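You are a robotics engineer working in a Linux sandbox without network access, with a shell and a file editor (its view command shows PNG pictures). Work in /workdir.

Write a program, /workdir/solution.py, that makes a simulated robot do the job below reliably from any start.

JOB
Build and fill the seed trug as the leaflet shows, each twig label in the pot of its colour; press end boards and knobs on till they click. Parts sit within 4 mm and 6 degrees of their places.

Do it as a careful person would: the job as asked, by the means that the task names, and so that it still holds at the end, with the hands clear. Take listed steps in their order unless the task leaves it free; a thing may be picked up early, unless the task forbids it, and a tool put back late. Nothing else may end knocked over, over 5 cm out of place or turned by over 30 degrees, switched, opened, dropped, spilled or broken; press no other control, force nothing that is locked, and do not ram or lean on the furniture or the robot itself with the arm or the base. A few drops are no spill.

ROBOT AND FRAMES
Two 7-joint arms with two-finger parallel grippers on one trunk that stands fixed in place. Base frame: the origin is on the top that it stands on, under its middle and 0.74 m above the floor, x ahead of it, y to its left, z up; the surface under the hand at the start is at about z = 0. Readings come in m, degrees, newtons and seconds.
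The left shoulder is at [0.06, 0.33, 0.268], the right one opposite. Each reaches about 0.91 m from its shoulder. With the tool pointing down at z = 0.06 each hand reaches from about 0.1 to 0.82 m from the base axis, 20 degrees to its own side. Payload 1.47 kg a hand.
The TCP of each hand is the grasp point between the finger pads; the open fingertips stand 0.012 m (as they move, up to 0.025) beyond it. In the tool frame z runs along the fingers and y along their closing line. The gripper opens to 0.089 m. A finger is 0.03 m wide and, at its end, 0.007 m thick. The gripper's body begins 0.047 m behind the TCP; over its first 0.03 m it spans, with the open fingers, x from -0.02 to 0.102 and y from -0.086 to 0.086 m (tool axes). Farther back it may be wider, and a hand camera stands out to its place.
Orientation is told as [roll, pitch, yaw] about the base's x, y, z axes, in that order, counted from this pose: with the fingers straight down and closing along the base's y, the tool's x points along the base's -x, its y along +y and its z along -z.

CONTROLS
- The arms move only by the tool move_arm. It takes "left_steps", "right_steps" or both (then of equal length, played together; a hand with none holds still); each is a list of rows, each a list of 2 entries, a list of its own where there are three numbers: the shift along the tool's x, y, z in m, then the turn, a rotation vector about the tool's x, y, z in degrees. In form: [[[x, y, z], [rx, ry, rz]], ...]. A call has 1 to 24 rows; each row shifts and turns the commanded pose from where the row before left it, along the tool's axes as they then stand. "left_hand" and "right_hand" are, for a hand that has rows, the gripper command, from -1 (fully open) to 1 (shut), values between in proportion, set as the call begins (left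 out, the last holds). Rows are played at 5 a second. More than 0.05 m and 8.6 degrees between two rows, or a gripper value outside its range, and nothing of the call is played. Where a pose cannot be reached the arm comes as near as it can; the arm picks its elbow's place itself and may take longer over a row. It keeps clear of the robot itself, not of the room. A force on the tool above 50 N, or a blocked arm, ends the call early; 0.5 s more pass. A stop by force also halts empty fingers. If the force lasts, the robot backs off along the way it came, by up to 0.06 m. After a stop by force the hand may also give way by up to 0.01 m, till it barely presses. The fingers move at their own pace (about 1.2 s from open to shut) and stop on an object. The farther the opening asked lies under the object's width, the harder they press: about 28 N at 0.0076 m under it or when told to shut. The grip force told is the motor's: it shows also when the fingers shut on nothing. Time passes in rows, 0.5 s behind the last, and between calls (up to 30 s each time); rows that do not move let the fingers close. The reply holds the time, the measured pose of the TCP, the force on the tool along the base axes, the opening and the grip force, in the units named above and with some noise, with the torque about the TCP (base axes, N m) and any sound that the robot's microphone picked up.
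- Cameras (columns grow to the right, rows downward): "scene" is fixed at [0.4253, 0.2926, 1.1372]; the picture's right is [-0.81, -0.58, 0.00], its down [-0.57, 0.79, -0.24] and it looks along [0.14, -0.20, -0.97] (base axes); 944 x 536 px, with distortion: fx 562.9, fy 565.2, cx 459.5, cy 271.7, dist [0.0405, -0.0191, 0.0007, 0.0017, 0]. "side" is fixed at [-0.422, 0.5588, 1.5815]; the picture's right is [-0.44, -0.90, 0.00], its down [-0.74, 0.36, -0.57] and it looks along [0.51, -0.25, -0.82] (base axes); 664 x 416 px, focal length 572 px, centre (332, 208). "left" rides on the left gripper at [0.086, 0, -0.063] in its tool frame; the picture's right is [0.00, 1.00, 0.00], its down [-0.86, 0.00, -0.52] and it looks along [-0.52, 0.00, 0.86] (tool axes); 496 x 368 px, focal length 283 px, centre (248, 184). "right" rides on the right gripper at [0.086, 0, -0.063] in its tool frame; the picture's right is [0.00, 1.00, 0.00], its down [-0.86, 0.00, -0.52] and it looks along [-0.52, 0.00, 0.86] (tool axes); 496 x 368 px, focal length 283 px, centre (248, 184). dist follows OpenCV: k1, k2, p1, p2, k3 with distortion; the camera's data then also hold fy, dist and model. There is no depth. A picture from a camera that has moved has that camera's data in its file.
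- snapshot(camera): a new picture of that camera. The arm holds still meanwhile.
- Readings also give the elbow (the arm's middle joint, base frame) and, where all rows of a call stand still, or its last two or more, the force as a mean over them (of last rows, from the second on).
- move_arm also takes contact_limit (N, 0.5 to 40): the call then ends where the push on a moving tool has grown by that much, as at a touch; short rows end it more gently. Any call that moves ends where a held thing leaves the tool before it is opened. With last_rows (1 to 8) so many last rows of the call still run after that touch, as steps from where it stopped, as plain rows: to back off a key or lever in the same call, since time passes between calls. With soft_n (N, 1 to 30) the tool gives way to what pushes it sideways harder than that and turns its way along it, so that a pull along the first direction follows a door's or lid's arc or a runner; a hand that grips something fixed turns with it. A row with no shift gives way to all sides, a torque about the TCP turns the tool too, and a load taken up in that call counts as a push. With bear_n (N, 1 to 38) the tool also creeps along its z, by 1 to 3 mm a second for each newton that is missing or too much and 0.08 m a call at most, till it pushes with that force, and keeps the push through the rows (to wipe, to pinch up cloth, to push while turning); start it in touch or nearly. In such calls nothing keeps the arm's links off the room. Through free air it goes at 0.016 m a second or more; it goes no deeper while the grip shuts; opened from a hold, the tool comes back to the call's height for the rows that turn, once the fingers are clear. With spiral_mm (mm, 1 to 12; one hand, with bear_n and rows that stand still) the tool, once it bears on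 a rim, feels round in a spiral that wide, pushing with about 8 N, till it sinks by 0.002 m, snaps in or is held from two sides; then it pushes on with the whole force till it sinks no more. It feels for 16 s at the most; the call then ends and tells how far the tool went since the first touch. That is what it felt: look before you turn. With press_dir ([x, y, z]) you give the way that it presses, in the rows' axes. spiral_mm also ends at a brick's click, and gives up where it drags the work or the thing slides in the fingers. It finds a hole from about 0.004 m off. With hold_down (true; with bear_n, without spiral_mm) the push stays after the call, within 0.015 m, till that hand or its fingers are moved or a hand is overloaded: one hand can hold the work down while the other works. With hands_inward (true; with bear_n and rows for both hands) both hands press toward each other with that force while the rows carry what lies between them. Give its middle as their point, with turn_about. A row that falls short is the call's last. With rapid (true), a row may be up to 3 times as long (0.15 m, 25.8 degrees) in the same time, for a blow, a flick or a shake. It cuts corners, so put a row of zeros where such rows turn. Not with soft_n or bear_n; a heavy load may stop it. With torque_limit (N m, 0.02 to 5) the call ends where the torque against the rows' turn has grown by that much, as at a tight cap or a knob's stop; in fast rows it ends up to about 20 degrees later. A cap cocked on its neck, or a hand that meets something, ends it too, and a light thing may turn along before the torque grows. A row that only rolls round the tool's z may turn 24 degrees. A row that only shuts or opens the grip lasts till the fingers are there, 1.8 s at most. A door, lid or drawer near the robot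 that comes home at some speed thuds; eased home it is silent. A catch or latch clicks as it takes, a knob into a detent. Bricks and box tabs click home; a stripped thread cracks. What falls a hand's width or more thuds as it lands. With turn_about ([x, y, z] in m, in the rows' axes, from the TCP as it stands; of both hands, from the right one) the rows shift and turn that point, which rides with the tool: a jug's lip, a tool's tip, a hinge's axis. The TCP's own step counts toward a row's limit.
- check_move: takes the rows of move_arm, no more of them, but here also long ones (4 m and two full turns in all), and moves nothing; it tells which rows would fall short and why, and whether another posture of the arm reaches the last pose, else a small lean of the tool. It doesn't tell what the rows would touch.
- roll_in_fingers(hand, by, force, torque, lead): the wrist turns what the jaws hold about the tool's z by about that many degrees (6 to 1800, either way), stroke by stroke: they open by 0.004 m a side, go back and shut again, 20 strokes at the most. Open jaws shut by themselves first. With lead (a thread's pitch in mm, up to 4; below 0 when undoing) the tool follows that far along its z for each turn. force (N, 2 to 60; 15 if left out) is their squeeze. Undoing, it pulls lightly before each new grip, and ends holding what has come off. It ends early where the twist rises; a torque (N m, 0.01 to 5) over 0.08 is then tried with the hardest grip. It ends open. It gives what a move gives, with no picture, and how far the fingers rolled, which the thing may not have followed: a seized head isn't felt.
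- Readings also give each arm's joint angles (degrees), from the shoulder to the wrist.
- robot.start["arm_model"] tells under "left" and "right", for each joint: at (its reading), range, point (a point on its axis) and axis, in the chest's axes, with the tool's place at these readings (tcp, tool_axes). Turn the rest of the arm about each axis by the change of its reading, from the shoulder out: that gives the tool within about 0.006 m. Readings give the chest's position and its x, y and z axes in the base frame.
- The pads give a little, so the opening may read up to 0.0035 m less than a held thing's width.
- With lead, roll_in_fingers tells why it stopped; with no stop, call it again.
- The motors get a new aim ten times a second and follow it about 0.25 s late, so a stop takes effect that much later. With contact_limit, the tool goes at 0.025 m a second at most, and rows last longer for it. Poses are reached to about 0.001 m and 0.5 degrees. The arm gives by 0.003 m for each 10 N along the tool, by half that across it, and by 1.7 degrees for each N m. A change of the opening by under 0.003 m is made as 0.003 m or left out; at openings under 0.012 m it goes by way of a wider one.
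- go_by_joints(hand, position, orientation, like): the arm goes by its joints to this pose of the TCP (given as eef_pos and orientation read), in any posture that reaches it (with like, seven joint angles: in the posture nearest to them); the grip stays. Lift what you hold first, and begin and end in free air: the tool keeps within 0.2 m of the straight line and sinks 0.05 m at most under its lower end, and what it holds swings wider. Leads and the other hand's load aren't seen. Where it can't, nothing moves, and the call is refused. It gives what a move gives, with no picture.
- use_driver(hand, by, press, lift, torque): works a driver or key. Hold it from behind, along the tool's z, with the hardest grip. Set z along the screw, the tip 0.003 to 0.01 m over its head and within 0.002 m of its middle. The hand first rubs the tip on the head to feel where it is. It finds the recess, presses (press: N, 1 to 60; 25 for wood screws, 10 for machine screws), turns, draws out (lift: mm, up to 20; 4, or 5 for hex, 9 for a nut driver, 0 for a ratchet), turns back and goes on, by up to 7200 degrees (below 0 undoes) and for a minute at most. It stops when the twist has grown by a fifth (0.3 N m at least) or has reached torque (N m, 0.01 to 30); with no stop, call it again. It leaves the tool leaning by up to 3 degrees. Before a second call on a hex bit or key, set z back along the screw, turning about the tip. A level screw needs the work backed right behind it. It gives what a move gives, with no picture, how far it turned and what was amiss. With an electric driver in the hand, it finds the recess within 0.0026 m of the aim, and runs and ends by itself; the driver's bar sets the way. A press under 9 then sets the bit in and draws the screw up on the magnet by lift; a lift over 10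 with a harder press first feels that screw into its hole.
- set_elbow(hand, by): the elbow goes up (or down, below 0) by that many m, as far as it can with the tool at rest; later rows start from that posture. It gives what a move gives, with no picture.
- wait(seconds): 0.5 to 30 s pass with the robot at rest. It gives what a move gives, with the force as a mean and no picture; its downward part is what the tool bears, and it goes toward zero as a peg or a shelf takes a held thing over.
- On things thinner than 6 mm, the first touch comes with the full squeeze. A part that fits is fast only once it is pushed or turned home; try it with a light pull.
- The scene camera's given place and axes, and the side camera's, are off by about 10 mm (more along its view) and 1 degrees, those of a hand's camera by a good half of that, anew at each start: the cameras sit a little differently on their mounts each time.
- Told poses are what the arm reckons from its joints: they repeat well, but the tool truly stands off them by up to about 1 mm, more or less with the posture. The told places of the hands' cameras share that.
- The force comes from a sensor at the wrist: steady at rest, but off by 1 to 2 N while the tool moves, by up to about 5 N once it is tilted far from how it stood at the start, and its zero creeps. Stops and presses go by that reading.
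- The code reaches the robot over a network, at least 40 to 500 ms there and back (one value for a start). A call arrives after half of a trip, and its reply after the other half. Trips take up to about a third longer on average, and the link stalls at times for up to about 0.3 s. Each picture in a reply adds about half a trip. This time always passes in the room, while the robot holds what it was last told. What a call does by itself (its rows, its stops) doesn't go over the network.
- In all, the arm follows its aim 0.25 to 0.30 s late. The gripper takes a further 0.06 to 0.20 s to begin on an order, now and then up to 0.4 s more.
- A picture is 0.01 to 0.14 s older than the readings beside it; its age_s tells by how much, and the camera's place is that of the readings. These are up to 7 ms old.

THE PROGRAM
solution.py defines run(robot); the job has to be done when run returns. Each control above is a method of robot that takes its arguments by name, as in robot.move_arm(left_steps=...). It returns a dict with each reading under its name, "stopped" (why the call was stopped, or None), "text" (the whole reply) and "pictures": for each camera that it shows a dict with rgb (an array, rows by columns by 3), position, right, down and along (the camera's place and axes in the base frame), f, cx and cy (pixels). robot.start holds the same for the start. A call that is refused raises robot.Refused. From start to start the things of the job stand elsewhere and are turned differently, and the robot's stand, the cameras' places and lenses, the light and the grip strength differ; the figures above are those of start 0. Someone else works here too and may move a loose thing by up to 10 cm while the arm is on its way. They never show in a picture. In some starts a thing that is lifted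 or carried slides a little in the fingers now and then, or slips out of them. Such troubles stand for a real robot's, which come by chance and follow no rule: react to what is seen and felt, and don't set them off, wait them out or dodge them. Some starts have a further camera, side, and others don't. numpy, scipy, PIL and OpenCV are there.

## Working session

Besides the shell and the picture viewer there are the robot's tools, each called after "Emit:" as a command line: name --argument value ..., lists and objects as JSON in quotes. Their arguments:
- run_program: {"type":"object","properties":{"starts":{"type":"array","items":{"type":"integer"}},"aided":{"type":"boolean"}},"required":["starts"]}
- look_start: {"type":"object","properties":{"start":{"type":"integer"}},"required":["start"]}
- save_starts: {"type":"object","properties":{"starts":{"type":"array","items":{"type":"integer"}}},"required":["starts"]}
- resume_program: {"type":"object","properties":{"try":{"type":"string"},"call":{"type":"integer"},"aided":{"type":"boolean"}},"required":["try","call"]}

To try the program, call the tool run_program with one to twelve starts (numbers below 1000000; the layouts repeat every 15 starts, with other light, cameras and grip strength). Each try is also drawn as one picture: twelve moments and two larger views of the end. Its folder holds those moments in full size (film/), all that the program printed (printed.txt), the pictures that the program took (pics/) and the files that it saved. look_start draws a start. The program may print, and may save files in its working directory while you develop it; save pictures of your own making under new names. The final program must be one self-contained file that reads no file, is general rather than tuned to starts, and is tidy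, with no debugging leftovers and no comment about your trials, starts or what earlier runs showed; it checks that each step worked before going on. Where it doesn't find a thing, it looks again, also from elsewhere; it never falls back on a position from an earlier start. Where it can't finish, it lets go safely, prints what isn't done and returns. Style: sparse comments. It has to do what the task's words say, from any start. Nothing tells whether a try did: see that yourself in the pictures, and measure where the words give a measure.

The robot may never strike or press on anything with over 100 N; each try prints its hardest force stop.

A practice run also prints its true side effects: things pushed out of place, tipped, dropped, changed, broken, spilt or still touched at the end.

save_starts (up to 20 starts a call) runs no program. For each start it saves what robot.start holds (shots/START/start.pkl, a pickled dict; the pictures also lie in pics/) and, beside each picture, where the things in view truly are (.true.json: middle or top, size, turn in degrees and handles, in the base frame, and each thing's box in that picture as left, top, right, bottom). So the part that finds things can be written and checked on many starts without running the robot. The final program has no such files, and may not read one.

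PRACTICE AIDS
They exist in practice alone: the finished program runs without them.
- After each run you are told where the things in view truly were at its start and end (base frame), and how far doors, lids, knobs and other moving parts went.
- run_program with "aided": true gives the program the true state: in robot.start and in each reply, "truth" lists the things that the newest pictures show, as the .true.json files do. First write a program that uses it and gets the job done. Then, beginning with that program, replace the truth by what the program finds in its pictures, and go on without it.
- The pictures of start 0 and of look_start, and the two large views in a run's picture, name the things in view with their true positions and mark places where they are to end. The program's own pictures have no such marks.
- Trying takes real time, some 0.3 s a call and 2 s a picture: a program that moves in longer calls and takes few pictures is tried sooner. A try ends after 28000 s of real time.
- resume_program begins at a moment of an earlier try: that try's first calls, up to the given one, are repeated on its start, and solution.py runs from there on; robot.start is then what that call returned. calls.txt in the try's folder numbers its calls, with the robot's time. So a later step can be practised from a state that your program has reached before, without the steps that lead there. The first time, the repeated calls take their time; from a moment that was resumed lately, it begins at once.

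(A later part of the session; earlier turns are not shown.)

```bash
cd /workdir && cat src/30_shapes.py && cat dev/00_log.py dev/exp.py lab.py t_chk.py
```

```text
# ---------------------------------------------------------------- the shapes of the parts

PAINTS = {"red": (1.3, -0.3), "yellow": (0.38, -1.4), "blue": (-0.35, 0.37),
          "purple": (0.62, 0.65), "white": (0.21, -0.22), "green": (-0.55, -0.75)}
SURFACES = ("none", "any", "paint", "wood", "pale", "sage", "dark", "ruddy", "soil", "print", *PAINTS)
EDGE = np.dtype([("point", float, 3), ("along", float, 3), ("out", float, 3), ("faces", float, (2, 3)),
                 ("surface", int), ("sharp", bool), ("depth", float)])


def edge(a, b, faces, surface, depth, sharp=True, spacing=7.0):
    """Samples of the edge from a to b, where two faces with these normals meet."""
    a, b = np.array(a, float), np.array(b, float)
    count = int(np.ceil(np.linalg.norm(b - a) / spacing))
    samples = np.zeros(count, EDGE)
    samples["point"] = (a + (b - a) * (np.arange(count)[:, None] + 0.5) / count) * MM
    samples["along"], samples["faces"], samples["sharp"] = unit(b - a), unit(np.array(faces, float)), sharp
    samples["surface"], samples["depth"] = SURFACES.index(surface), depth * MM
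    samples["out"] = unit(samples["faces"].sum(1))
    return samples


def placed(edges, pose):
    edges = edges.copy()
    edges["point"] = apply(pose, edges["point"])
    for direction in ("along", "out", "faces"):
        edges[direction] = edges[direction] @ pose[:3, :3].T
    return edges


def prism(outline, z0, z1, surface, depth, corners=True):
    """Edges of a prism whose outline runs anticlockwise, or clockwise round a hole."""
    points = np.c_[outline, np.zeros(len(outline))]
    ends = np.roll(points, -1, 0)
    sides = np.cross(ends - points, UP)
    edges = []
    for k, (a, b) in enumerate(zip(points, ends)):
        edges += [edge(a + z * UP, b + z * UP, (face, sides[k]), surface, depth) for z, face in ((z0, -UP), (z1, UP))]
        if corners:
            edges.append(edge(a + z0 * UP, a + z1 * UP, (sides[k - 1], sides[k]), surface, depth))
    return np.concatenate(edges)


def upright(half_outline, thickness, surface, depth):
    """Edges of a board that stands along x, from the right half of its outline."""
    outline = half_outline + [(-x, z) for x, z in reversed(half_outline)]
    return placed(prism(outline, -thickness / 2, thickness / 2, surface, depth), turn("x", 90))


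def oblong(x0, x1, y0, y1):
    return [(x0, y0), (x1, y0), (x1, y1), (x0, y1)]


def lathe(profile, surface, depth, sides=24):
    """Edges of a turned shape; the profile of (radius, height) runs with the material on its left."""
    profile = np.array([(r, 0, z) for r, z in profile], float)
    normals = unit(np.cross([0, 1, 0], np.diff(profile, axis=0)))
    facet = [turn("z", side * 180 / sides)[:3, :3] for side in (-1, 1)]
    edges = []
    for k, normal in enumerate(normals):
        if abs(normal[0]) > 0.3 and np.linalg.norm(profile[k + 1] - profile[k]) > 3:
            edges.append(edge(profile[k], profile[k + 1], [f @ normal for f in facet], surface, depth, False, 4.0))
        if k:
            edges.append(edge(profile[k] - [0, 1, 0], profile[k] + [0, 1, 0], normals[k - 1:k + 1], surface, depth,
                              normals[k - 1] @ normal < 0.5))
    return np.concatenate([placed(np.concatenate(edges), turn("z", 360 * k / sides)) for k in range(sides)])


def hole(x, y, radius, z0, z1, surface, depth, sides):
    profile = [(radius + 1, z1), (radius, z1), (radius, z0), (radius + 1, z0)]
    edges = lathe(profile, surface, depth, sides)
    return placed(edges[edges["sharp"]], shift(x * MM, y * MM))


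def band(radius, z, out, surface):
    """The line round a stick at which a colour ends, going up (1) or down (-1)."""
    line = edge((radius, -1, z), (radius, 1, z), [(1, 0, 0), (0, 0, 0)], surface, 4, False)
    line["out"] = out * UP
    return np.concatenate([placed(line, turn("z", yaw)) for yaw in range(0, 360, 18)])


def both(edges):
    return np.concatenate([edges, placed(edges, turn("z", 180))])


def twice(boxes):
    return boxes.at([np.eye(4), turn("z", 180)])


class Shape:
    """What a part looks like and what room it takes; the origin lies under its middle."""

    def __init__(self, name, edges, boxes, heart, repeat=180, solid=None):
        self.name, self.boxes, self.repeat = name, boxes, repeat
        self.solid = boxes if solid is None else solid
        self.heart, self.heart_surface = np.array(heart[0]) * MM, SURFACES.index(heart[1])
        edges = np.concatenate(edges)
        buried = self.solid.contain(edges["point"] + 0.7 * MM * edges["out"])
        self.edges = np.random.default_rng(0).permutation(edges[~buried])
        self.radius = np.hypot(*self.edges["point"][:, :2].T).max()

    def skin(self):
        """Points just inside its edges, and their surfaces."""
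        edges = self.edges[self.edges["surface"] > 0][:100]
        return edges["point"] - edges["out"] * edges["depth"][:, None] / 2, edges["surface"]


POT_PLACES = {"red": (-66, 35), "yellow": (0, 35), "blue": (66, 35),
              "purple": (-66, -35), "white": (0, -35), "green": (66, -35)}

FLOOR = Shape(
    "floor",
    [prism(oblong(-125, 125, -84, 84), 0, 14, "wood", 8),
     both(prism(oblong(99.7, 110.3, -30.5, 30.5)[::-1], 0, 14, "none", 2, corners=False)),
     both(prism(oblong(89.3, 97.5, -57.7, 57.7), 14, 32, "none", 3))],
    block(-125, 125, -84, 84, 0, 14) + twice(block(89.3, 97.5, -57.7, 57.7, 14, 32)), ((0, 0, 14), "wood"))

STREAKS = np.array([(x, y, 14) for x in range(-70, 71, 4) for y in (-75, -63, -45, -30, -15, 19, 40, 49, 56, 69)]) * MM

END_BOXES = join([block(-82, 82, -5, 5, 0, 15.5), block(-65.5, 65.5, -5, 5, 15.5, 36), block(-16, 16, -5, 5, 36, 112),
                  twice(block(74.8, 82, -5, 5, 15.5, 38)), block(-30, 30, -5, 5, -13, 0),
                  twice(block(-32, 0, -5, 5, 0, 90.7).at(shift(0.0655, 0, 0.036) @ turn("y", -33.08)))])
END = Shape(
    "end board",
    [upright([(82, 0), (82, 38), (76.3, 38), (74.8, 33), (74.8, 15.5), (65.5, 15.5), (65.5, 36), (16, 112)],
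             10, "sage", 4),
     prism(oblong(-30, 30, -5, 5), -13, 0, "none", 3), lathe([(4, 113), (4, 133), (3, 134.5), (0, 134.5)], "none", 2, 16)],
    END_BOXES + drum(4, 112, 134, 4), ((0, 0, 50), "sage"), solid=END_BOXES + drum(2.7, 112, 133, 4))

SLAT = Shape(
    "slat", [upright([(98, 0), (99.4, 4), (99.4, 14), (110.6, 14), (110.6, 4), (112, 0), (123, 0), (123, 34)],
                     8, "pale", 3.5)],
    join([block(-123, 123, -4, 4, 14, 34), block(-99.4, 99.4, -4, 4, 0, 14), twice(block(110.7, 123, -4, 4, 0, 14))]),
    ((0, 0, 30), "pale"))

PLATE = Shape(
    "pot plate",
    [prism(oblong(-99, 99, -65, 65), 0, 6, "wood", 5)] + [hole(x, y, 20.5, 0, 6, "wood", 4, 20)
                                                         for x, y in POT_PLACES.values()],
    join([block(-99, 99, -14.5, 14.5, 0, 6), twice(block(-99, 99, 55.5, 65, 0, 6)),
          twice(block(86.5, 99, -65, 65, 0, 6)), twice(block(20.5, 45.5, -65, 65, 0, 6))]), ((0, 0, 6), "wood"))

HANDLE = Shape(
    "handle", [prism(oblong(-122, 122, -11, 11), 0, 12, "wood", 7), both(hole(105, 0, 4.6, 0, 12, "none", 2, 12))],
    block(-122, 122, -11, 11, 0, 12), ((0, 0, 8), "wood"))

POT = Shape(
    "pot",
    [lathe([(0, 0), (15, 0), (16.9, 9)], "any", 6), lathe([(16.9, 9), (21.6, 32)], "paint", 6),
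     lathe([(21.6, 32), (23.1, 33.5), (23.3, 44.5), (22.4, 45.8), (21.2, 46.2)], "paint", 2),
     lathe([(21.2, 46.2), (20.5, 45.6), (20.45, 43)], "none", 1),
     lathe([(20, 45), (20, 46.2), (0, 46.2)], "soil", 5)],
    drum(23.3, 32, 46.5, 12) + drum(21.6, 16, 32) + drum(18.3, 0, 16), ((0, 0, 42), "soil"), 0,
    drum(21, 32, 41) + drum(16, 16, 32) + drum(13.5, 0, 16))

LABEL = Shape(
    "label",
    [lathe([(0, 0), (3.5, 0), (4.5, 2), (4.5, 42)], "dark", 3.5, 16), lathe([(4.5, 42), (4.5, 71)], "wood", 3.5, 16),
     lathe([(4.5, 71), (4.5, 86.5), (3.3, 88), (0, 88)], "paint", 3.5, 16),
     band(4.5, 42, 1, "dark"), band(4.5, 71, -1, "paint")],
    drum(4.5, 0, 88, 4), ((0, 0, 57), "any"), 0, drum(3, 0, 87, 4))

KNOB = Shape(
    "knob", [lathe([(0, 0), (9, 0), (9.7, 1.5), (9.7, 14.5), (8.6, 17), (6, 19), (0, 20)], "ruddy", 5)],
    drum(10, 0, 20), ((0, 0, 12), "ruddy"), 0, drum(8, 1, 16))

END_RACK = Shape("end rack", [prism(oblong(-60, 60, -48, 48), 0, 18, "dark", 6)],
                 block(-60, 60, -48, 48, 0, 18), ((0, 0, 18), "dark"))
RIDGES = ((13, 21), (31, 39))
SLAT_RACK = Shape(
    "slat rack", [prism(oblong(-50, 50, -41, 41), 0, 12, "dark", 5),
                  *[both(prism(oblong(-50, 50, *y), 12, 23, "none", 4)) for y in RIDGES]],
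    block(-50, 50, -41, 41, 0, 23), ((0, 0, 12), "dark"),
    solid=join([block(-50, 50, -41, 41, 0, 12), *[twice(block(-50, 50, *y, 12, 23)) for y in RIDGES]]))
HOLDER = Shape("label holder", [prism(oblong(-118, 118, -17, 17), 0, 26, "dark", 7)],
               block(-118, 118, -17, 17, 0, 26), ((0, 0, 20), "any"))

LEAFLET_FACE = shift(0, -0.09, 0.006) @ turn("x", 58)
LEAFLET = Shape(
    "leaflet", [placed(prism(oblong(-212, 212, 0, 296), -2, 0, "pale", 7), LEAFLET_FACE)],
    block(-215, 215, -6, 310, -8, 1).at(LEAFLET_FACE) + block(-195, 195, 50, 108, 0, 220), ((0, -11, 131), "print"), 360,
    block(-212, 212, 0, 296, -2, 0).at(LEAFLET_FACE))

STOCK = {END_RACK: [(END, shift(0, y, 0.018)) for y in (-0.027, 0.027)],
         SLAT_RACK: [(SLAT, shift(0, y, 0.012)) for y in (-0.026, 0.026)],
         HOLDER: [(LABEL, shift(0.04 * k - 0.1, 0, 0.005)) for k in range(6)]}
PLATE_STAND = 0.009
RESTS = {POT: [np.eye(4), shift(z=0.0146) @ turn("y", 76), shift(z=0.0465) @ turn("y", 180)],
         KNOB: [np.eye(4), shift(z=0.0097) @ turn("y", 90), shift(z=0.02) @ turn("y", 180)],
         LABEL: [shift(z=0.0045) @ turn("y", 90)],
         END: [shift(z=0.005) @ turn("x", 90)],
         SLAT: [np.eye(4), shift(z=0.004) @ turn("x", 90), shift(z=0.034) @ turn("x", 180)],
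         HANDLE: [np.eye(4), shift(z=0.011) @ turn("x", 90)],
         PLATE: [np.eye(4), shift(z=PLATE_STAND)]}
PAINTED = {shape: np.array([apply(turn("z", yaw), (r * MM, 0, z * MM)) for yaw in range(0, 360, 15)])
           for shape, r, z in ((POT, 21.8, 45), (LABEL, 1.5, 83))}


class Thing:
    """A part where it is believed to be, with the things that rest in it."""

    def __init__(self, shape, pose, carrier=None):
        self.shape, self.pose, self.carrier, self.load = shape, pose, None, []
        self.colour, self.tints, self.seen_from = "", [], np.inf
        self.rest_on(carrier)

    def __str__(self):
        return f"{self.colour} {self.shape.name}".strip()

    def rest_on(self, carrier):
        if self.carrier:
            self.carrier.load.remove(self)
        self.carrier = carrier
        if carrier:
            carrier.load.append(self)

    def with_load(self):
        return [self] + [thing for part in self.load for thing in part.with_load()]

    def move(self, pose):
        change = pose @ inverse(self.pose)
        for thing in self.with_load():
            thing.pose = change @ thing.pose

    def edges(self):
        edges = self.shape.edges.copy()
        edges["surface"][edges["surface"] == SURFACES.index("paint")] = SURFACES.index(self.colour or "any")
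        return edges

    def whole(self):
        """Its shape in its colour, together with what rests in it."""
        if not self.load or self.shape is HOLDER:
            shape = copy.copy(self.shape)
            shape.edges = self.edges()
            return shape
        parts = [(part.shape, inverse(self.pose) @ part.pose) for part in self.with_load()]
        return Shape(self.shape.name, [placed(shape.edges, pose) for shape, pose in parts],
                     join(shape.boxes.at(pose) for shape, pose in parts), ((0, 0, 25), "any"),
                     solid=join(shape.solid.at(pose) for shape, pose in parts))

    def boxes(self):
        return self.shape.boxes.at(self.pose)

    def solid(self):
        return self.shape.solid.at(self.pose)




# ======== development only
import time as _time, pickle as _pickle, traceback as _tb
_T0=_time.time()
def pz(p): return '(%.1f %.1f %.1f y%.1f l%.1f)'%(*(p[:3,3]*1e3),yaw_of(p),lean_of(p))
def dz(a,b):
    d=untwist(inverse(a)@b); return '[%.1f %.1f %.1f | %.1f %.1f %.1f]'%(*(d[:3]*1e3),*np.degrees(d[3:]))
_LOG=[]; _TRUTH={}
def offsets(upto=10**9):
    """latest true offsets (mm, floor frame) of the parts that are near a seat"""
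    last={}; fl=None
    for c in sorted(_TRUTH):
        if c>upto: break
        fl=next((t for t in _TRUTH[c] if t[0]=='trug floor'),fl)
        if not fl: continue
        F=inverse(flat(*fl[1][:2],0,fl[2]))
        for n,p,yaw,tilt in _TRUTH[c]:
            key=next((k for k in ('end board','slat','plate','thumb pot','label','handle','knob') if k in n and 'rack' not in n and 'holder' not in n),None)
            if not key or p is None: continue
            seats={'end board':[(x,0,74.5) for x in(105,-105)],'slat':[(0,y,32.5) for y in(70.2,-70.2)],'plate':[(0,0,35)],'thumb pot':[(*q,37) for q in POT_PLACES.values()],'label':[(*q,70) for q in POT_PLACES.values()],'handle':[(0,0,132)],'knob':[(x,0,148) for x in(105,-105)]}[key]
            d=apply(F,p)*1e3-np.array(seats); k=np.linalg.norm(d,axis=1).argmin()
            if np.linalg.norm(d[k])<15: last[key,k]=(c,n,d[k],tilt)
    return last
def verdict():
    L=offsets()
    if not L: return
    o=[]
    for key in ('end board','slat','plate','thumb pot','label','handle','knob'):
        V=[v for (k,_),v in L.items() if k==key]
        o.append('%s x%d'%(key[-5:].strip(),len(V))+(' %.1f/%.0f'%(max(np.linalg.norm(v[2]) for v in V),max(v[3] or 0 for v in V)) if V else ''))
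    print('TRUE',', '.join(o))
def log(*a):
    _LOG.append('%3d %s'%(Spy.calls,' '.join(map(str,a))))
    if len(_LOG)%20==0: flush()
def flush(): open('log.txt','w').write('\n'.join(_LOG)+'\n')
class Spy:
    calls=0; pics=[]
    def __init__(s,r): s.r=r; s.start=r.start; s.Refused=r.Refused
    def __getattr__(s,m):
        def f(**k):
            Spy.calls+=1
            try: o=getattr(s.r,m)(**k)
            except s.Refused as e: log('REFUSED',m,e); raise
            if m=='snapshot':
                T=o.get('truth') or []; T=T['things'] if isinstance(T,dict) else T
                _TRUTH[Spy.calls]=[(t['name'],t.get('centre') or t.get('top'),t.get('yaw'),t.get('tilt')) for t in T]; return o
            h=k.get('hand') or ('left' if 'left_steps' in k else 'right')
            if m=='check_move': log('check',o['text']); return o
            extra=[l for l in o['text'].split('\n') if not l.startswith(('left_','right_','time','chest','left joints','right joints','stops so'))]
            log('  .',m[:4],h[0],len(k.get(h+'_steps',[])),' '.join(f'{a[:5]}={b:.2g}' for a,b in k.items() if isinstance(b,(int,float))),'t%.0f'%o['time'],
                (np.array(o[h+'_eef_pos'])*1e3).round(1).tolist(),'F',o[h+'_ft_force'],'w%.1f'%(o[h+'_grip_width']*1e3),'q',np.round(o[h+'_joint angles']).astype(int).tolist(),'miss%.0f'%abs(np.subtract(k['like'],o[h+'_joint angles'])).max() if 'like' in k else '',' | '.join(extra).replace('the force on the tool changed by as much as was asked; the commanded pose now lies on the row\'s line, as far along as the tool got','TOUCH')[:300])
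            return o
        return f
def _draw(view,things,S=2):
    im=cv2.resize((255*(view.rgb/255)**.75).astype(np.uint8),None,fx=S,fy=S,interpolation=cv2.INTER_CUBIC)
    for t in things:
        e,o=view.visible_edges(t,solids(things,t))
        for u,k in zip((view.project(e['point'])+.5)*S-.5,o):
            cv2.circle(im,(int(round(u[0])),int(round(u[1]))),1,(255,0,255) if k else (0,255,255),-1)
    return im
def _freeze(bench):
    return dict(things=[(t.shape.name,t.pose,t.colour,bench.things.index(t.carrier) if t.carrier in bench.things else -1,t.tints) for t in bench.things],
        cams={h.name:(h.camera.pose,h.camera.table) for h in bench.hands}|{'scene':(bench.scene.pose,bench.scene.table)},
        held={h.name:(bench.things.index(h.held),h.grip,h.held_width) for h in bench.hands if h.held},grasps={h.name:dict(vars(h.grasp)) for h in bench.hands if h.held},berth=bench.berth,
        state={k:v for k,v in bench.state.items() if k not in('pictures','truth','text')})
def _thaw(bench,d):
    shapes={s.name:s for s in (FLOOR,END,SLAT,PLATE,HANDLE,POT,LABEL,KNOB,END_RACK,SLAT_RACK,HOLDER,LEAFLET)}
    bench.things=[Thing(shapes[n],p) for n,p,*_ in d['things']]
    for t,(n,p,c,k,ti) in zip(bench.things,d['things']):
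        t.colour,t.tints=c,list(ti)
        if k>=0: t.rest_on(bench.things[k])
    for h in bench.hands:
        h.camera.pose,h.camera.table=d['cams'][h.name]
        h.held=None
        if h.name in d['held']: k,h.grip,h.held_width=d['held'][h.name]; h.held=bench.things[k]
        if h.name in d.get('grasps',{}): g=d['grasps'][h.name]; h.grasp=next((x for x in GRASPS[h.held.shape]+FALLEN_GRASPS[h.held.shape] if np.allclose(x.entry,g['entry']) and x.wide==g['wide']),GRASPS[h.held.shape][0])
    bench.scene.pose,bench.scene.table=d['cams']['scene']; bench.berth=d['berth']
_SNAPS={}
_pic=Bench.picture
def _picture(self,hand=None):
    v=_pic(self,hand); v.call=Spy.calls; v.name=hand.name if hand else 'scene'
    _SNAPS[Spy.calls]=(v.name,_freeze(self)); log('PIC',v.name); return v
Bench.picture=_picture
def _wrap(cls,name,show):
    f=getattr(cls,name)
    def g(self,*a,**k):
        t=_time.process_time(); r=f(self,*a,**k); m=show(self,r,*a,**k)
        if m: log(name,m,'cpu%.1f'%(_time.process_time()-t))
        return r
    setattr(cls,name,g)
_wrap(Bench,'find_again',lambda s,r,t,*a,**k:f'{t} {r} {pz(t.pose)}')
_wrap(Bench,'take_stock',lambda s,r,*v:s.missing() and 'missing '+str([m.name for m in s.missing()]))
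_wrap(Bench,'calibrate',lambda s,r,v:f'{bool(r)} '+' '.join(dz(np.eye(4),c.pose) for c in [h.camera for h in s.hands]+[s.scene])+' nudges '+' '.join(dz(np.eye(4),x.nudge) for x in r or []))
_wrap(Hand,'route',lambda s,r,g,t:t and r is None and 'NONE')
_wrap(Hand,'explore',lambda s,r,*a:f'{r and len(r)}')
def dump(bench):
    flush(); _pickle.dump(_TRUTH,open('truth.pkl','wb')); _pickle.dump((_SNAPS,_freeze(bench)),open('snaps.pkl','wb'))
    print('real %.0f s cpu %.0f s'%(_time.time()-_T0,_time.process_time()))
_wrap(Bench,'adjust',lambda s,r,v:' '.join(dz(np.eye(4),c.pose) for c in [h.camera for h in s.hands]+[s.scene])+' sup '+' '.join('%.2f'%support([x],s.things,s.things)[0] for x in v))
_wrap(Bench,'make_sure_of',lambda s,r,sh:f'{sh.name} {pz(s.all_of(sh)[0].pose)}')
_sh=Job.sight_held
def _sh2(s,hand,eyes=None,carrier=None):
    f=carrier.pose if carrier else None;v=_sh(s,hand,eyes,carrier);T=s.bench.things
    log('HELD',hand.held,'slide',dz(np.eye(4),hand.grip@hand.grasp.pose),'sup',[np.round(support([x],[hand.held],T),2).tolist() for x in v],*(['carrier',dz(f,carrier.pose),[np.round(support([x],carrier.with_load(),T),2).tolist() for x in v]] if carrier else []));return v
Job.sight_held=_sh2
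_wrap(Job,'plan_for',lambda s,r,t,p:'NONE' if not r else f'{r[0].thing} {r[0].hand.name} tilt {180-lean_of(r[0].grasp.pose):.0f} cost {r[0].cost:.1f} {pz(r[0].thing.pose)} '+('' if r[1] is p else 'VIA '+pz(r[1].pose)))
_wrap(Job,'meeting',lambda s,r,g,p:f'{g.name[0]} {pz(r[1].take.part)} c{r[1].cost:.1f} d{apart(r[1].take.tool,g.arm.tool(r[0])[0])*1e3:.0f}' if r else 'NONE')
_wrap(Job,'post_watcher',lambda s,r,*a:len(r)<2 and 'NOWATCH')
_wrap(Job,'insert',lambda s,r,h,p,e:'LEFT '+dz(s.tool_for(h,p),h.pose))
_wrap(Bench,'spot',lambda s,r,t,v,*a:f'{t} n{len(v)} %.2f %s %s'%(r[0],pz(r[1]),r[2]))
_fits=Place.fits
def _fits2(s,t,*a):
    r=_fits(s,t,*a)
    if apart(s.pose,t.pose)<.03: log('FITS',t,r,dz(nearest_turn(s.pose,t.shape,t.pose),t.pose))
    return r
Place.fits=_fits2
_print=print
def _say(*a):
    log('SAY',*a)
    if a!=_say.last: _print(Spy.calls,*a)
    _say.last=a
_say.last=None
_run=run; _Job=Job; _J=[]
def Job(r):
    _J.append(_Job(r)); return _J[0]
_wrap(_Job,'prepare',lambda s,r:_pickle.dump(_freeze(s.bench),open('world.pkl','wb')))
_wrap(_Job,'inspect',lambda s,r:'done')
_wrap(Bench,'right_way_round',lambda s,r,f,v:'%s grain %.3f'%(pz(r),np.concatenate([x.grain(r,solids(s.things,f)) for x in v]).mean()))
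_build=_Job.build
def _build2(s):
    try: _build(s)
    except Trouble: raise
    except Exception: print(_tb.format_exc()[-700:]); raise
_Job.build=_build2
def run(robot):
    try:
        _run(Spy(robot)); _J[0].bench.picture(); verdict()
    except Exception: print(_tb.format_exc()[-700:])
    dump(_J[0].bench)
import sys,time,json,glob,pickle,os
exec(open('/workdir/main.py').read()); exec(open('/workdir/dev/00_log.py').read())
from PIL import Image
from tools import load_cam,sheet
ST0=pickle.load(open('/workdir/shots/0/start.pkl','rb'))
def body_of(st,q=None):
    out=[MAST]
    for h in HANDS:
        arm=Arm(st['arm_model'][h],st['chest position'])
        j=st[h+'_joint angles'] if q is None else q[h]
        out+=arm.links(j)+[arm.column,hand_boxes(FULL_OPENING).at(arm.tool(j))]
    return join(out)
def draw(view,things,S=1.0,crop=None,gamma=0.75,body=False):
    im=cv2.resize((255*(view.rgb/255)**gamma).astype(np.uint8),None,fx=S,fy=S,interpolation=cv2.INTER_CUBIC)
    if body:
        m=cv2.resize(view.free_of(view.body),im.shape[1::-1],interpolation=cv2.INTER_NEAREST)
        im[cv2.morphologyEx(m,cv2.MORPH_GRADIENT,np.ones((2,2)))>0]=(255,255,0)
    for t in things:
        e,o=view.visible_edges(t,solids(things,t))
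        for u,k in zip((view.project(e['point'])+.5)*S-.5,o):
            cv2.circle(im,(int(round(u[0])),int(round(u[1]))),int(S>=1.9),(255,0,255) if k else (0,255,255),-1)
    if crop: im=im[max(0,int(crop[1]*S)):int(crop[3]*S),max(0,int(crop[0]*S)):int(crop[2]*S)]
    return im
class Run:
    """Replays the pictures of a run offline."""
    class Refused(Exception): pass
    def __init__(s,name):
        s.dir=glob.glob(f'/workdir/runs/{name}*')[0]; s.snaps,s.final=pickle.load(open(s.dir+'/snaps.pkl','rb')); s.start=ST0
        s.files=sorted(f for f in glob.glob(s.dir+'/pics/*.png') if not os.path.basename(f).startswith('000'))
        s.files.sort(key=lambda f:int(os.path.basename(f).split('_')[0])); s.calls=sorted(s.snaps); s.files=s.files[-len(s.calls):]; s.bench=Bench(s)
    def snapshot(s,camera): return {'pictures':{camera:load_cam(s.files[s.calls.index(s.call)])}}
    def view(s,call,world=None):
        s.call=call; name,d=s.snaps[call]; b=s.bench
        if world!='keep': _thaw(b,d if world is None else s.final if world=='final' else s.snaps[world][1])
        b.state=d['state']
        return _pic(b,next((h for h in b.hands if h.name==name),None))
def residuals(pairs,things,round_=False,reach=2.5):
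    """pairs: (view,thing). Prints the median outward miss (mm) of each edge."""
    G={}
    for v,t in pairs:
        e,o=v.visible_edges(t,solids(things,t))
        if not len(e): continue
        px,n,w=v.match(e,o,reach); d=np.linalg.norm(e['point']-v.eye,axis=1)
        m=((px-v.project(e['point']))*n).sum(1)*d/v.lens[0,0]*1e3; l=placed(e,inverse(t.pose))
        for q,al,f,oo,mm,ww,dd in zip(l['point']*1e3,l['along'],l['faces'],o,m,w,d):
            if ww<.3 or dd>.4: continue
            if round_: key=('ring' if abs(al[2])<.01 else 'side',round(float(q[2]),1),round(float(np.hypot(*q[:2])),1),'out' if oo else 'in')
            else: key=tuple('*' if abs(a)>.1 else str(round(abs(x) if i<2 else x,1)) for i,(x,a) in enumerate(zip(q,al)))+('out' if oo else 'in',)
            G.setdefault(key,[]).append(mm)
    for k in sorted(G):
        if len(G[k])>=10: print(k,len(G[k]),'%.2f ±%.2f'%(np.median(G[k]),1.5*np.median(abs(G[k]-np.median(G[k])))),end=' ; ')
    print()
__all__=[k for k in list(globals()) if not k.startswith('__')]
"""support at the checks after putting"""
from lab import *
import re,collections
res=collections.defaultdict(list)
for name in sys.argv[1:]:
    r=Run(name); L=open(r.dir+'/log.txt').read().split('\n'); armed=False; pics=[]
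    for l in L:
        if 'insert LEFT' in l: armed=True; pics=[]
        m=re.match(r' *(\d+) PIC (\w+)',l)
        if m: pics.append(int(m[1]))
        m=re.match(r' *(\d+) FITS (.*) True',l)
        if m and armed:
            armed=False; nm=m[2]
            if nm not in os.environ.get('W','knob').split(','): continue
            views=[r.view(c) for c in pics]; b=r.bench
            h=[t for t in b.things if str(t)==nm and t.carrier and t.carrier.shape in (FLOOR,POT)]
            if not h: continue
            t=min(h,key=lambda t:min(apart(t.pose,k.pose) for k in b.hands if k.opening<.08)) if len(h)>1 and any(k.opening<.08 for k in b.hands) else h[-1]
            fit(views,{t:SETTLED,t.carrier:NUDGED},b.things,(6,4,2.5,1.5))
            s=support(views,[t],b.things); res[nm].append((round(s[0],2),s[1],len(pics),name[4:]+':'+m[1]))
for k,v in res.items(): sys.stdout.write(f'{k} {len(v)} {np.percentile([x[0] for x in v],[0,10,25,50,90]).round(2)} {[(float(a),b,c,d) for a,b,c,d in sorted(v)[:8]]}\n')
```

```bash
cd /workdir && cat src/70_grips.py && cat t_v.py t_zoom.py L.sh brief.sh mkresume.py | head -120; ls runs | tail -15
```

```text
# ---------------------------------------------------------------- choosing a grip

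HEIGHTS = np.array([0, 0.008, 0.02, 0.035, 0.05, 0.07, 0.095, 0.125, 0.16, 0.2, 0.25])
TILTS = (0, 10, -10, 20, -20, 30, -30, 40, -40, 50, -50, 60, -60)


class Grasp:
    """A way to hold a part: the tool's pose in the part's frame, and the openings (given in mm) round it.

    With a lean the tool comes a little askew, and the part rights itself between the pads as they shut.
    A grasp that is not firm takes a board by its edges, where it may stay askew.
    """

    def __init__(self, point, pad, width, tilt, cost=0.0, yaw=0.0, spare=16.0, lean=0.0, roll=0.0, firm=True):
        self.width, self.wide, self.loose, self.firm = width * MM, (width + spare) * MM, (width + 9) * MM, firm
        tips = (shift(*np.multiply(point, MM)) @ turn("x", roll) @ turn("z", yaw) @ FINGERS_DOWN @ turn("y", tilt)
                @ shift(z=pad * MM))
        back = shift(z=-tip_reach(self.width))
        self.pose = tips @ back
        self.entry = raised(tips, (self.wide / 2 + 0.002) * abs(np.sin(np.radians(lean)))) @ turn("x", lean) @ back
        self.lean, self.cost = lean, cost + min(abs(tilt), 90) / 20 + abs(lean) / 2


def off_table(height, pad, tilt):
    return max(height, 1.8 + pad * np.cos(np.radians(tilt)) + 15.3 * abs(np.sin(np.radians(tilt))))


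def all_round(point, width, tilts, cost, pads=(6, 2.5, -1), **options):
    """Grasps at a point from either side, tilted within a range."""
    return [Grasp(point, pad, width, tilt, cost + (pads[0] - pad) / 2.5, **options)
            for pad in pads for tilt in range(-165, 181, 15) if tilts[0] <= abs(tilt) <= tilts[1]]


def across(z, width):
    """Grasps over the height of a long part that lies on its side."""
    return [grasp for x in (20, -20, 40, -40, 60, -60, 80, -80) for roll in (90, -90)
            for grasp in all_round((x, 0, z), width, (0, 30), 4 + abs(abs(x) - 40) / 40, roll=roll, firm=False)]


PLATE_WEBS = ((0, 0, 0, 29, 0), (66, 0, 0, 29, 1.5), (-66, 0, 0, 29, 1.5),
              *[(x, y, 90, 25, 1.5) for x in (33, -33) for y in (35, -35)])
PLATE_DIPS = (*[(tilt, z, 0) for tilt in (0, 8, 15, 20) for z in (-4, -1.5)], (30, 0.4, 5.5), (40, 2.6, 9.3),
              (0, 1, 0), (10, 3.6, 0), (20, 6.1, 5), (30, 8.6, 7))
GRASPS = {
    END: [Grasp((0, 0, z), 10, 10, tilt, (z - 87) / 20) for z in (87, 93, 99) for tilt in TILTS[:9]],
    SLAT: [Grasp((x, 0, 34 - pad), pad, 8, tilt, abs(x) / 30 + (9 - pad) / 2)
           for x in range(-96, 97, 12) for pad in (9, 5) for tilt in TILTS[:9] if not tilt or not x % 24],
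    PLATE: [Grasp(apply(flat(x, y, z, yaw), (-lead * side, 0, 0)), 0, width, tilt * side, cost + (z + 4) / 3, yaw, 34)
            for x, y, yaw, width, cost in PLATE_WEBS for tilt, z, lead in PLATE_DIPS for side in {1, -1 if tilt else 1}],
    HANDLE: [Grasp((x, 0, off_table(0, 5, tilt)), 5, 22, tilt, abs(x) / 30, spare=20 - abs(lean) * 0.7, lean=lean)
             for x in (0, 25, -25, 50, -50, 75, -75, 95, -95) for tilt in TILTS[:9]
             for lean in (0, 7, -7, 11, -11, 15, -15) if abs(tilt) < 15 or not lean],
    POT: [Grasp((0, 0, 43), 6, 46.5, tilt, (16 - spare) / 4, spare=spare) for tilt in TILTS for spare in (16, 9)],
    LABEL: [Grasp((0, 0, 78), 9, 9, tilt, spare=15) for tilt in TILTS],
    KNOB: [Grasp((0, 0, off_table(10, 6, tilt)), 6, 19.5, tilt, (20 - spare) / 8, spare=spare)
           for tilt in TILTS for spare in (20, 9)],
}
FALLEN_GRASPS = {
    END: [*all_round((0, 0, 129), 8, (0, 135), 4, yaw=90, firm=False),
          *all_round((0, 0, 124), 8, (0, 60), 4, yaw=90, firm=False),
          *all_round((0, 0, -17), 60, (90, 120), 3, yaw=90, firm=False),
          *all_round((0, 0, -7), 60, (135, 180), 3, yaw=90, firm=False),
          *[grasp for x in (35, -35) for grasp in all_round((x, 0, 50), 10, (45, 105), 2, [6])]],
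    SLAT: across(17, 34) + [grasp for x in (40, -40, 80, -80) for grasp in all_round((x, 0, 4), 8, (135, 180), 3, [6])],
    HANDLE: across(6, 12),
    POT: [*[grasp for z, tilts in ((40, (75, 120)), (31, (120, 165))) for spare in (16, 9)
            for grasp in all_round((0, 0, z), 46.5, tilts, 5 - spare / 4, [6], spare=spare)],
          *[Grasp((0, 0, 23), pad, 46.5, 0, 9 - pad / 3, spare=11, roll=roll) for pad in (6, 1, -4) for roll in (90, -90)]],
    LABEL: [*[grasp for z in (69, 45, 20)
              for grasp in all_round((0, 0, z), 9, (60, 135), (69 - z) / 10, (6, 2.5), spare=15)],
            *[Grasp((0, 0, z + 15 * way), pad, 9, side * (90 + tilt * way), (89 - z) / 10 + tilt / 8, spare=15)
              for z in (72, 45) for tilt, pad in ((15, -1.5), (30, -6), (45, -11.8))
              for way, side in itertools.product((1, -1), repeat=2)]],
    KNOB: [grasp for z, tilts in ((18, (60, 120)), (12, (60, 120)), (6, (135, 165)))
           for grasp in all_round((0, 0, z), 19.5, tilts, (18 - z) / 5)],
    PLATE: [],
}
FALLEN_GRASPS = {shape: [grasp for grasp in grasps
                         if hand_boxes(grasp.width + 2 * MM).at(grasp.pose).gaps(shape.solid).min() > 0.8 * MM]
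                 for shape, grasps in FALLEN_GRASPS.items()}
PUSHES = {shape: [Grasp((0, 0, top), 0, 0, tilt, spare=0) for tilt in (0, 7, -7, 14, -14, 21, -21)]
          for shape, top in ((END, 136), (KNOB, 22))}
RISE = {END: 0.095, SLAT: 0.07, PLATE: 0.07, HANDLE: 0.05, POT: 0.07, LABEL: 0.07, KNOB: 0.05}


def pushes_on(thing):
    """Ways to set shut fingertips on the middle of a thing, however it lies."""
    middle = apply(thing.pose, thing.shape.skin()[0]).mean(0)
    pushes = []
    for yaw, tilt in itertools.product(range(0, 360, 20), (0, 15, -15, 30, -30)):
        push = Grasp((0, 0, 0), 0, 0, tilt, yaw=yaw, spare=0)
        poses = inverse(thing.pose) @ [shift(*middle + UP * height) @ push.pose for height in np.arange(0, 0.1, MM)]
        push.pose = push.entry = poses[np.argmax(gaps_at(hand_boxes(0.0), poses, thing.shape.solid, 0.003) > 0.002)]
        pushes.append(push)
    return pushes


class Stand:
    """A tool pose at which a part is taken or left, with the pose above it from which the tool comes straight."""

    def __init__(self, part, tools, postures, cost):
        self.part, self.cost = part, cost
        self.tool, self.above, self.joints, self.joints_above = tools[0], tools[-1], postures[0], postures[-1]
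        self.rise, self.up = apart(self.above, self.tool), unit((self.above - self.tool)[:3, 3])


class Access:
    """The stands from which the hands can take a thing at a pose, or leave it there.

    `elbow` is the gap that the arm's links have to keep from the obstacles.
    """

    def __init__(self, thing, pose, obstacles, taking=False, elbow=0.008, grace=0.0, flipped=False):
        self.thing, self.shape, self.taking, self.flipped = thing, thing.shape, taking, flipped
        self.obstacles, self.elbow, self.grace = obstacles.grown(-grace), elbow, grace
        self.own = thing.shape.solid.at(pose)
        self.grasps = GRASPS[self.shape] + FALLEN_GRASPS[self.shape] * has_fallen(pose)
        self.poses = np.array([pose @ turn("z", yaw) for yaw in range(0, 360, thing.shape.repeat or 4)])
        self.stands = functools.cache(lambda hand, grasp: list(self.search(hand, grasp)))

    def open_to(self, hands):
        return any(self.stands(hand, grasp) for grasp in self.grasps for hand in hands)

    def search(self, hand, grasp):
        entry, opening = (grasp.entry, grasp.wide) if self.taking else (grasp.pose, grasp.loose)
        opened, carried = hand_boxes(opening), self.shape.boxes.at(inverse(entry))
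        fingers, other = opened + finger_boxes(grasp.width), hand.other.body(hand.other.parked).grown(-self.grace)
        poses = self.poses[abs(self.poses[:, 2] @ grasp.pose[:, 1]) < 0.8]
        poses = poses[room(fingers, poses @ entry, Boxes()) > 0.0005 - self.grace]
        poses = poses[gaps_at(fingers, poses @ entry, self.obstacles, 0.002) > 0.0012]
        if not len(poses):
            return
        postures, fine = hand.arm.solve(poses @ entry, hand.arm.flipped_guess(poses @ entry) if self.flipped else None)
        fine = np.flatnonzero(fine & (hand.robot_room(postures, opened, other) > 0.008))
        for k in fine[::len(fine) // 20 + 1]:
            closing = (poses[k] @ grasp.pose)[:3, 1] * self.taking
            column = np.array([raised(poses[k] @ entry, height, unit(UP - closing * closing[2])) for height in HEIGHTS])
            gap = gaps_at(fingers, column, self.obstacles, 0.015)
            joints, fine = hand.arm.solve(column, postures[k] if self.flipped else None)
            robot_room = hand.robot_room(joints, opened, other)
            elbow_room = np.minimum(robot_room, hand.arm_room(joints, self.obstacles) + 0.008 - self.elbow)
            fine &= (gap > 0.0012) & (elbow_room > 0.008) & (abs(joints[:, 6] - joints[0, 6]) < 90)
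            fine &= gaps_at(opened, column, self.own, MM) > 0
            clear = np.minimum(gap, room(carried, column, self.obstacles, 0.015)).clip(None, 0.012)
            clear *= (HEIGHTS >= RISE[self.shape]) & np.logical_and.accumulate(fine)
            way = slice(clear.argmax() + 1)
            tight = (3 * ramp(gap[way].min(), 0.007, 0.001) + 2 * ramp(clear.max(), 0.012, 0.006)
                     + 3 * ramp(elbow_room[way].min(), 0.025, 0.008) + 6 * ramp(robot_room[way].min(), 0.013, 0.009))
            strain = (ramp(joints[way, 3].min(), 60, 25) + 2 * ramp(joints[way, 3].max(), 150, 165)
                      + ramp(abs(joints[0, 6]), 130, 210) + 4 * abs(closing[2])
                      + 3 * ramp(lean_of(column[0]), 135, 70))
            dislike = hand.dislike(joints[way][-1])
            if clear.max() > 0.006 and dislike < 12:
                yield Stand(poses[k], column[way], joints[way], tight + strain + dislike)


class Plan:
    def __init__(self, thing, hand, grasp, take, leave):
        self.thing, self.hand, self.grasp, self.take = thing, hand, grasp, take
        turning = abs(take.joints - leave.joints).max() + abs(take.joints - hand.joints).max()
        self.cost = grasp.cost + take.cost + leave.cost + turning / 400


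def cheapest(options):
    return min(filter(None, options), key=lambda option: option.cost, default=None)


def best_plan(hands, source, target, grasps=None):
    """The best hand and grasp to bring a thing from one pose to another, or None."""
    best = None
    for grasp in sorted(source.grasps if grasps is None else grasps, key=lambda grasp: grasp.cost):
        if best and grasp.cost > best.cost - 0.4:
            break
        best = cheapest([best] + [Plan(source.thing, hand, grasp, take, leave) for hand in hands
                                  for take in source.stands(hand, grasp) for leave in target.stands(hand, grasp)])
    return best


"""t_v.py RUN call[:after] ...  overlays the belief (at that call, or at a later picture) on the pictures"""
from lab import *
r=Run(sys.argv[1]); ims=[]; S=float(os.environ.get('S',1.3))
for c in sys.argv[2:]:
    c,_,w=c.partition(':'); v=r.view(int(c),w if w=='final' else int(w) if w and w!='x' else None)
    ims.append(draw(v,[] if w=='x' else r.bench.things,1.0 if v.size[0]>600 else S))
sheet(ims,'v/a.png',cols=int(os.environ.get('C',2)) if len(ims)>1 else 1)
"""t_zoom.py RUN x,y,z half call[:after] ... : crops round a point, with and without overlay"""
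from lab import *
r=Run(sys.argv[1]); P=np.array(eval(sys.argv[2]))*MM; H=float(sys.argv[3])*MM; ims=[]
for c in sys.argv[4:]:
    c,_,w=c.partition(':'); v=r.view(int(c),int(w) if w and w!='x' else None)
    u=v.project(P[None])[0]; h=H/np.linalg.norm(P-v.eye)*v.lens[0,0]; S=150/h
    im=draw(v,[] if w=='x' else r.bench.things,S); M=np.float32([[1,0,150-(u[0]+.5)*S],[0,1,150-(u[1]+.5)*S]]); im=cv2.warpAffine(im,M,(300,300)); cv2.putText(im,c,(4,16),0,.5,(255,255,0),1); ims.append(im)
sheet(ims,'v/a.png',cols=min(len(ims),int(os.environ.get('C',4))))
#!/bin/bash
# L.sh RUN from to [width]
awk -v a=$2 -v b=$3 '($1>=a && $1<=b)' runs/$1*/log.txt | sed -E 's/ cpu[0-9.]+//; s/\(the readings are.*//; s/; the commanded.*//; s/stopped in row [0-9]+ \([a-z]+ hand\): //; s/ +\. +/ /; s/, /,/g; s/ +/ /g' | { if [ -z "$Q" ]; then sed -E 's/q \[[^]]*\] ?//'; else cat; fi; } | cut -c1-${4:-170}
#!/bin/bash
grep -E "plan_for|LEFT|FITS|SAY|HELD|spot|meeting|NOWATCH|explore|heard|find_again|NONE|left the|missing|spira|REFUSED" runs/$1*/log.txt | sed -E 's/np.float64\(([0-9]\.[0-9]{0,2})[0-9]*\)/\1/; s/ cpu[0-9.]+//' | cut -c1-${2:-170}
"""mkresume.py RUN logcall(a picture) -> dev/resume.py ; prints the call for resume_program"""
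import sys,glob,pickle,base64,zlib,re
d=glob.glob(f'/workdir/runs/{sys.argv[1]}*')[0]; c=int(sys.argv[2]); snaps,_=pickle.load(open(d+'/snaps.pkl','rb'))
c=max(k for k in snaps if k<=c); F=snaps[c][1]; ST0=pickle.load(open('/workdir/shots/0/start.pkl','rb'))
if len(sys.argv)>3:
    have=[(t[0],t[2]) for t in F['things']]; F['lost']=[]
    for t in snaps[int(sys.argv[3])][1]['things']:
        if (t[0],t[2]) in have: have.remove((t[0],t[2]))
        else: F['lost'].append(len(F['things'])); F['things'].append((*t[:3],-1,t[4])); print('lost',t[0],t[2])
F['state']['arm_model']=ST0['arm_model']
ref=sum(1 for l in open(d+'/log.txt') if 'REFUSED' in l and int(l.split()[0])<=c)
open('/workdir/dev/resume.py','w').write('''
import base64 as _b64, zlib as _zl
_F=_pickle.loads(_zl.decompress(_b64.b64decode(%r)))
_B0=Bench.__init__
def _B1(s,r):
    r.start=dict(_F['state']); _B0(s,r); _thaw(s,_F); s.survey=lambda:None
    for h in s.hands: h.way_out=None
Bench.__init__=_B1
_prep=_Job.prepare
def _prep2(s):
    _prep(s)
    for st in s.steps:
        t=[t for t in s.bench.all_of(st.shape) if st.fits(t) and t.colour==st.colour and t.carrier]
        if t: st.thing,st.loose=t[0],False
    s.fetch_early=lambda:None
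    for t in [s.bench.things[k] for k in _F.get('lost',[])]: s.bench.lose(t)
_Job.prepare=_prep2
'''%base64.b64encode(zlib.compress(pickle.dumps(F))).decode())
L=[l for l in open(d+'/log.txt') if l.split() and l.split()[0].isdigit()]; allref=sum('REFUSED' in l for l in L)
off=len(open(d+'/calls.txt').read().strip().split('\n'))-(int(L[-1].split()[0])-allref)
print(d.split('/')[-1],'call',c-ref+off,'log',c,'off',off)
038_start86
038_start87
038_start88
038_start90
038_start99
039_start100
039_start102
039_start104
039_start116
039_start87
039_start92
039_start93
039_start94
039_start96
039_start97
```

```bash
cd /workdir && ./brief.sh 039_start92 200 | awk '$1>=600' | head -40; python3 t_v.py 039_start92 624 626 630 638 2>&1 | tail -2
```

```text
603 HELD green label slide [1.4 0.0 0.5 | -0.0 -0.3 0.0] sup [[0.82, 51.0], [0.72, 50.0]] carrier [0.2 0.3 0.0 | -0.0 0.0 0.0] [[0.34, 29.0], [0.68, 34.0]]
606 HELD green label slide [2.5 0.1 -3.9 | 0.0 -0.4 0.0] sup [[0.79, 48.0], [0.71, 48.0]] carrier [0.7 -0.3 0.0 | 0.0 0.0 0.1] [[0.54, 26.0], [0.68, 40.0]]
609 HELD green label slide [2.3 0.2 0.2 | -0.0 -0.7 -0.0] sup [[0.82, 50.0], [0.59, 51.0]] carrier [-0.1 0.2 0.0 | -0.0 0.0 0.0] [[0.52, 27.0], [0.62, 40.0]]
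612 HELD green label slide [4.5 0.0 -3.2 | -0.0 -1.7 -0.0] sup [[0.85, 48.0], [0.7, 50.0]] carrier [0.6 0.6 0.0 | -0.0 0.0 -0.1] [[0.46, 28.0], [0.76, 42.0]]
615 insert LEFT [0.6 -0.3 -2.7 | -0.0 0.2 -0.0]
619 FITS green label True [1.0 0.2 0.6 | -1.0 -3.2 0.0]
619 plan_for handle right tilt 30 cost 1.8 (834.2 -156.4 -0.0 y173.3 l0.0) 
630 HELD handle slide [-1.3 -0.1 2.4 | -0.0 0.1 0.0] sup [[0.41, 27.0]]
635 HELD handle slide [0.6 0.5 -1.5 | 0.0 -0.0 -0.0] sup [[0.51, 75.0], [0.62, 26.0]] carrier [-0.3 0.1 -0.1 | -0.0 0.0 0.0] [[0.7, 616.0], [0.78, 314.0]]
638 HELD handle slide [0.1 0.5 -1.1 | 0.0 -0.1 -0.0] sup [[0.55, 75.0], [0.5, 26.0]] carrier [-0.1 0.0 -0.0 | -0.0 0.0 0.0] [[0.72, 619.0], [0.79, 313.0]]
640 insert LEFT [-1.3 0.1 1.3 | 0.2 -0.0 -0.4]
657 spot handle n2 0.24 (574.7 -79.1 73.4 y169.7 l71.9) None
662 spot handle n3 0.25 (564.2 -83.9 67.7 y-9.5 l72.6) None
667 find_again label holder False (217.9 42.8 -0.0 y168.7 l0.1)
667 spot handle n4 0.33 (430.1 3.5 66.0 y43.3 l73.6) None
676 spot handle n2 0.45 (719.1 11.8 10.1 y179.7 l70.2) None
683 spot handle n3 0.38 (716.8 12.5 10.2 y179.7 l71.3) None
687 spot handle n4 0.32 (721.3 12.8 10.0 y180.0 l69.4) None
689 spot handle n5 0.31 (718.8 12.9 10.7 y179.6 l72.9) None
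697 spot handle n2 0.62 (327.5 378.9 10.9 y179.8 l90.0) None
699 spot handle n3 0.38 (399.7 389.0 7.0 y-0.1 l162.6) None
704 spot handle n4 0.37 (380.7 383.6 10.1 y179.9 l139.7) None
706 find_again label holder False (217.9 42.8 -0.0 y168.7 l0.1)
706 spot handle n5 0.50 (379.8 387.4 6.6 y-0.1 l157.5) None
708 spot handle n6 0.42 (354.5 384.9 7.3 y-0.1 l140.3) None
714 find_again label holder False (217.9 42.8 -0.0 y168.7 l0.1)
714 spot handle n2 0.65 (541.4 387.3 11.0 y-0.1 l90.0) None
716 spot handle n3 0.46 (731.1 395.8 -0.2 y179.9 l0.0) None
718 spot handle n4 0.38 (661.8 389.7 4.8 y-0.1 l49.5) None
720 spot handle n5 0.50 (650.4 388.8 -5.2 y179.8 l14.0) None
722 spot handle n6 0.50 (653.7 388.2 -4.9 y-0.2 l14.0) None
731 spot handle n2 0.44 (719.6 27.8 11.1 y180.0 l83.9) None
733 spot handle n3 0.42 (719.4 15.4 13.8 y179.9 l95.7) None
738 spot handle n4 0.40 (722.8 14.3 11.1 y-179.9 l90.0) None
744 spot handle n5 0.37 (722.8 14.6 11.2 y179.9 l90.0) None
747 spot handle n6 0.34 (719.0 14.0 13.0 y179.9 l86.9) None
759 spot handle n2 0.60 (769.6 -100.6 11.0 y-0.1 l90.0) None
762 spot handle n3 0.31 (660.3 -116.0 11.0 y-89.6 l90.0) None
766 spot handle n4 0.40 (769.5 -101.7 13.2 y-0.1 l101.3) None
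769 spot handle n5 0.39 (705.5 -102.7 11.2 y-0.0 l90.0) None
```

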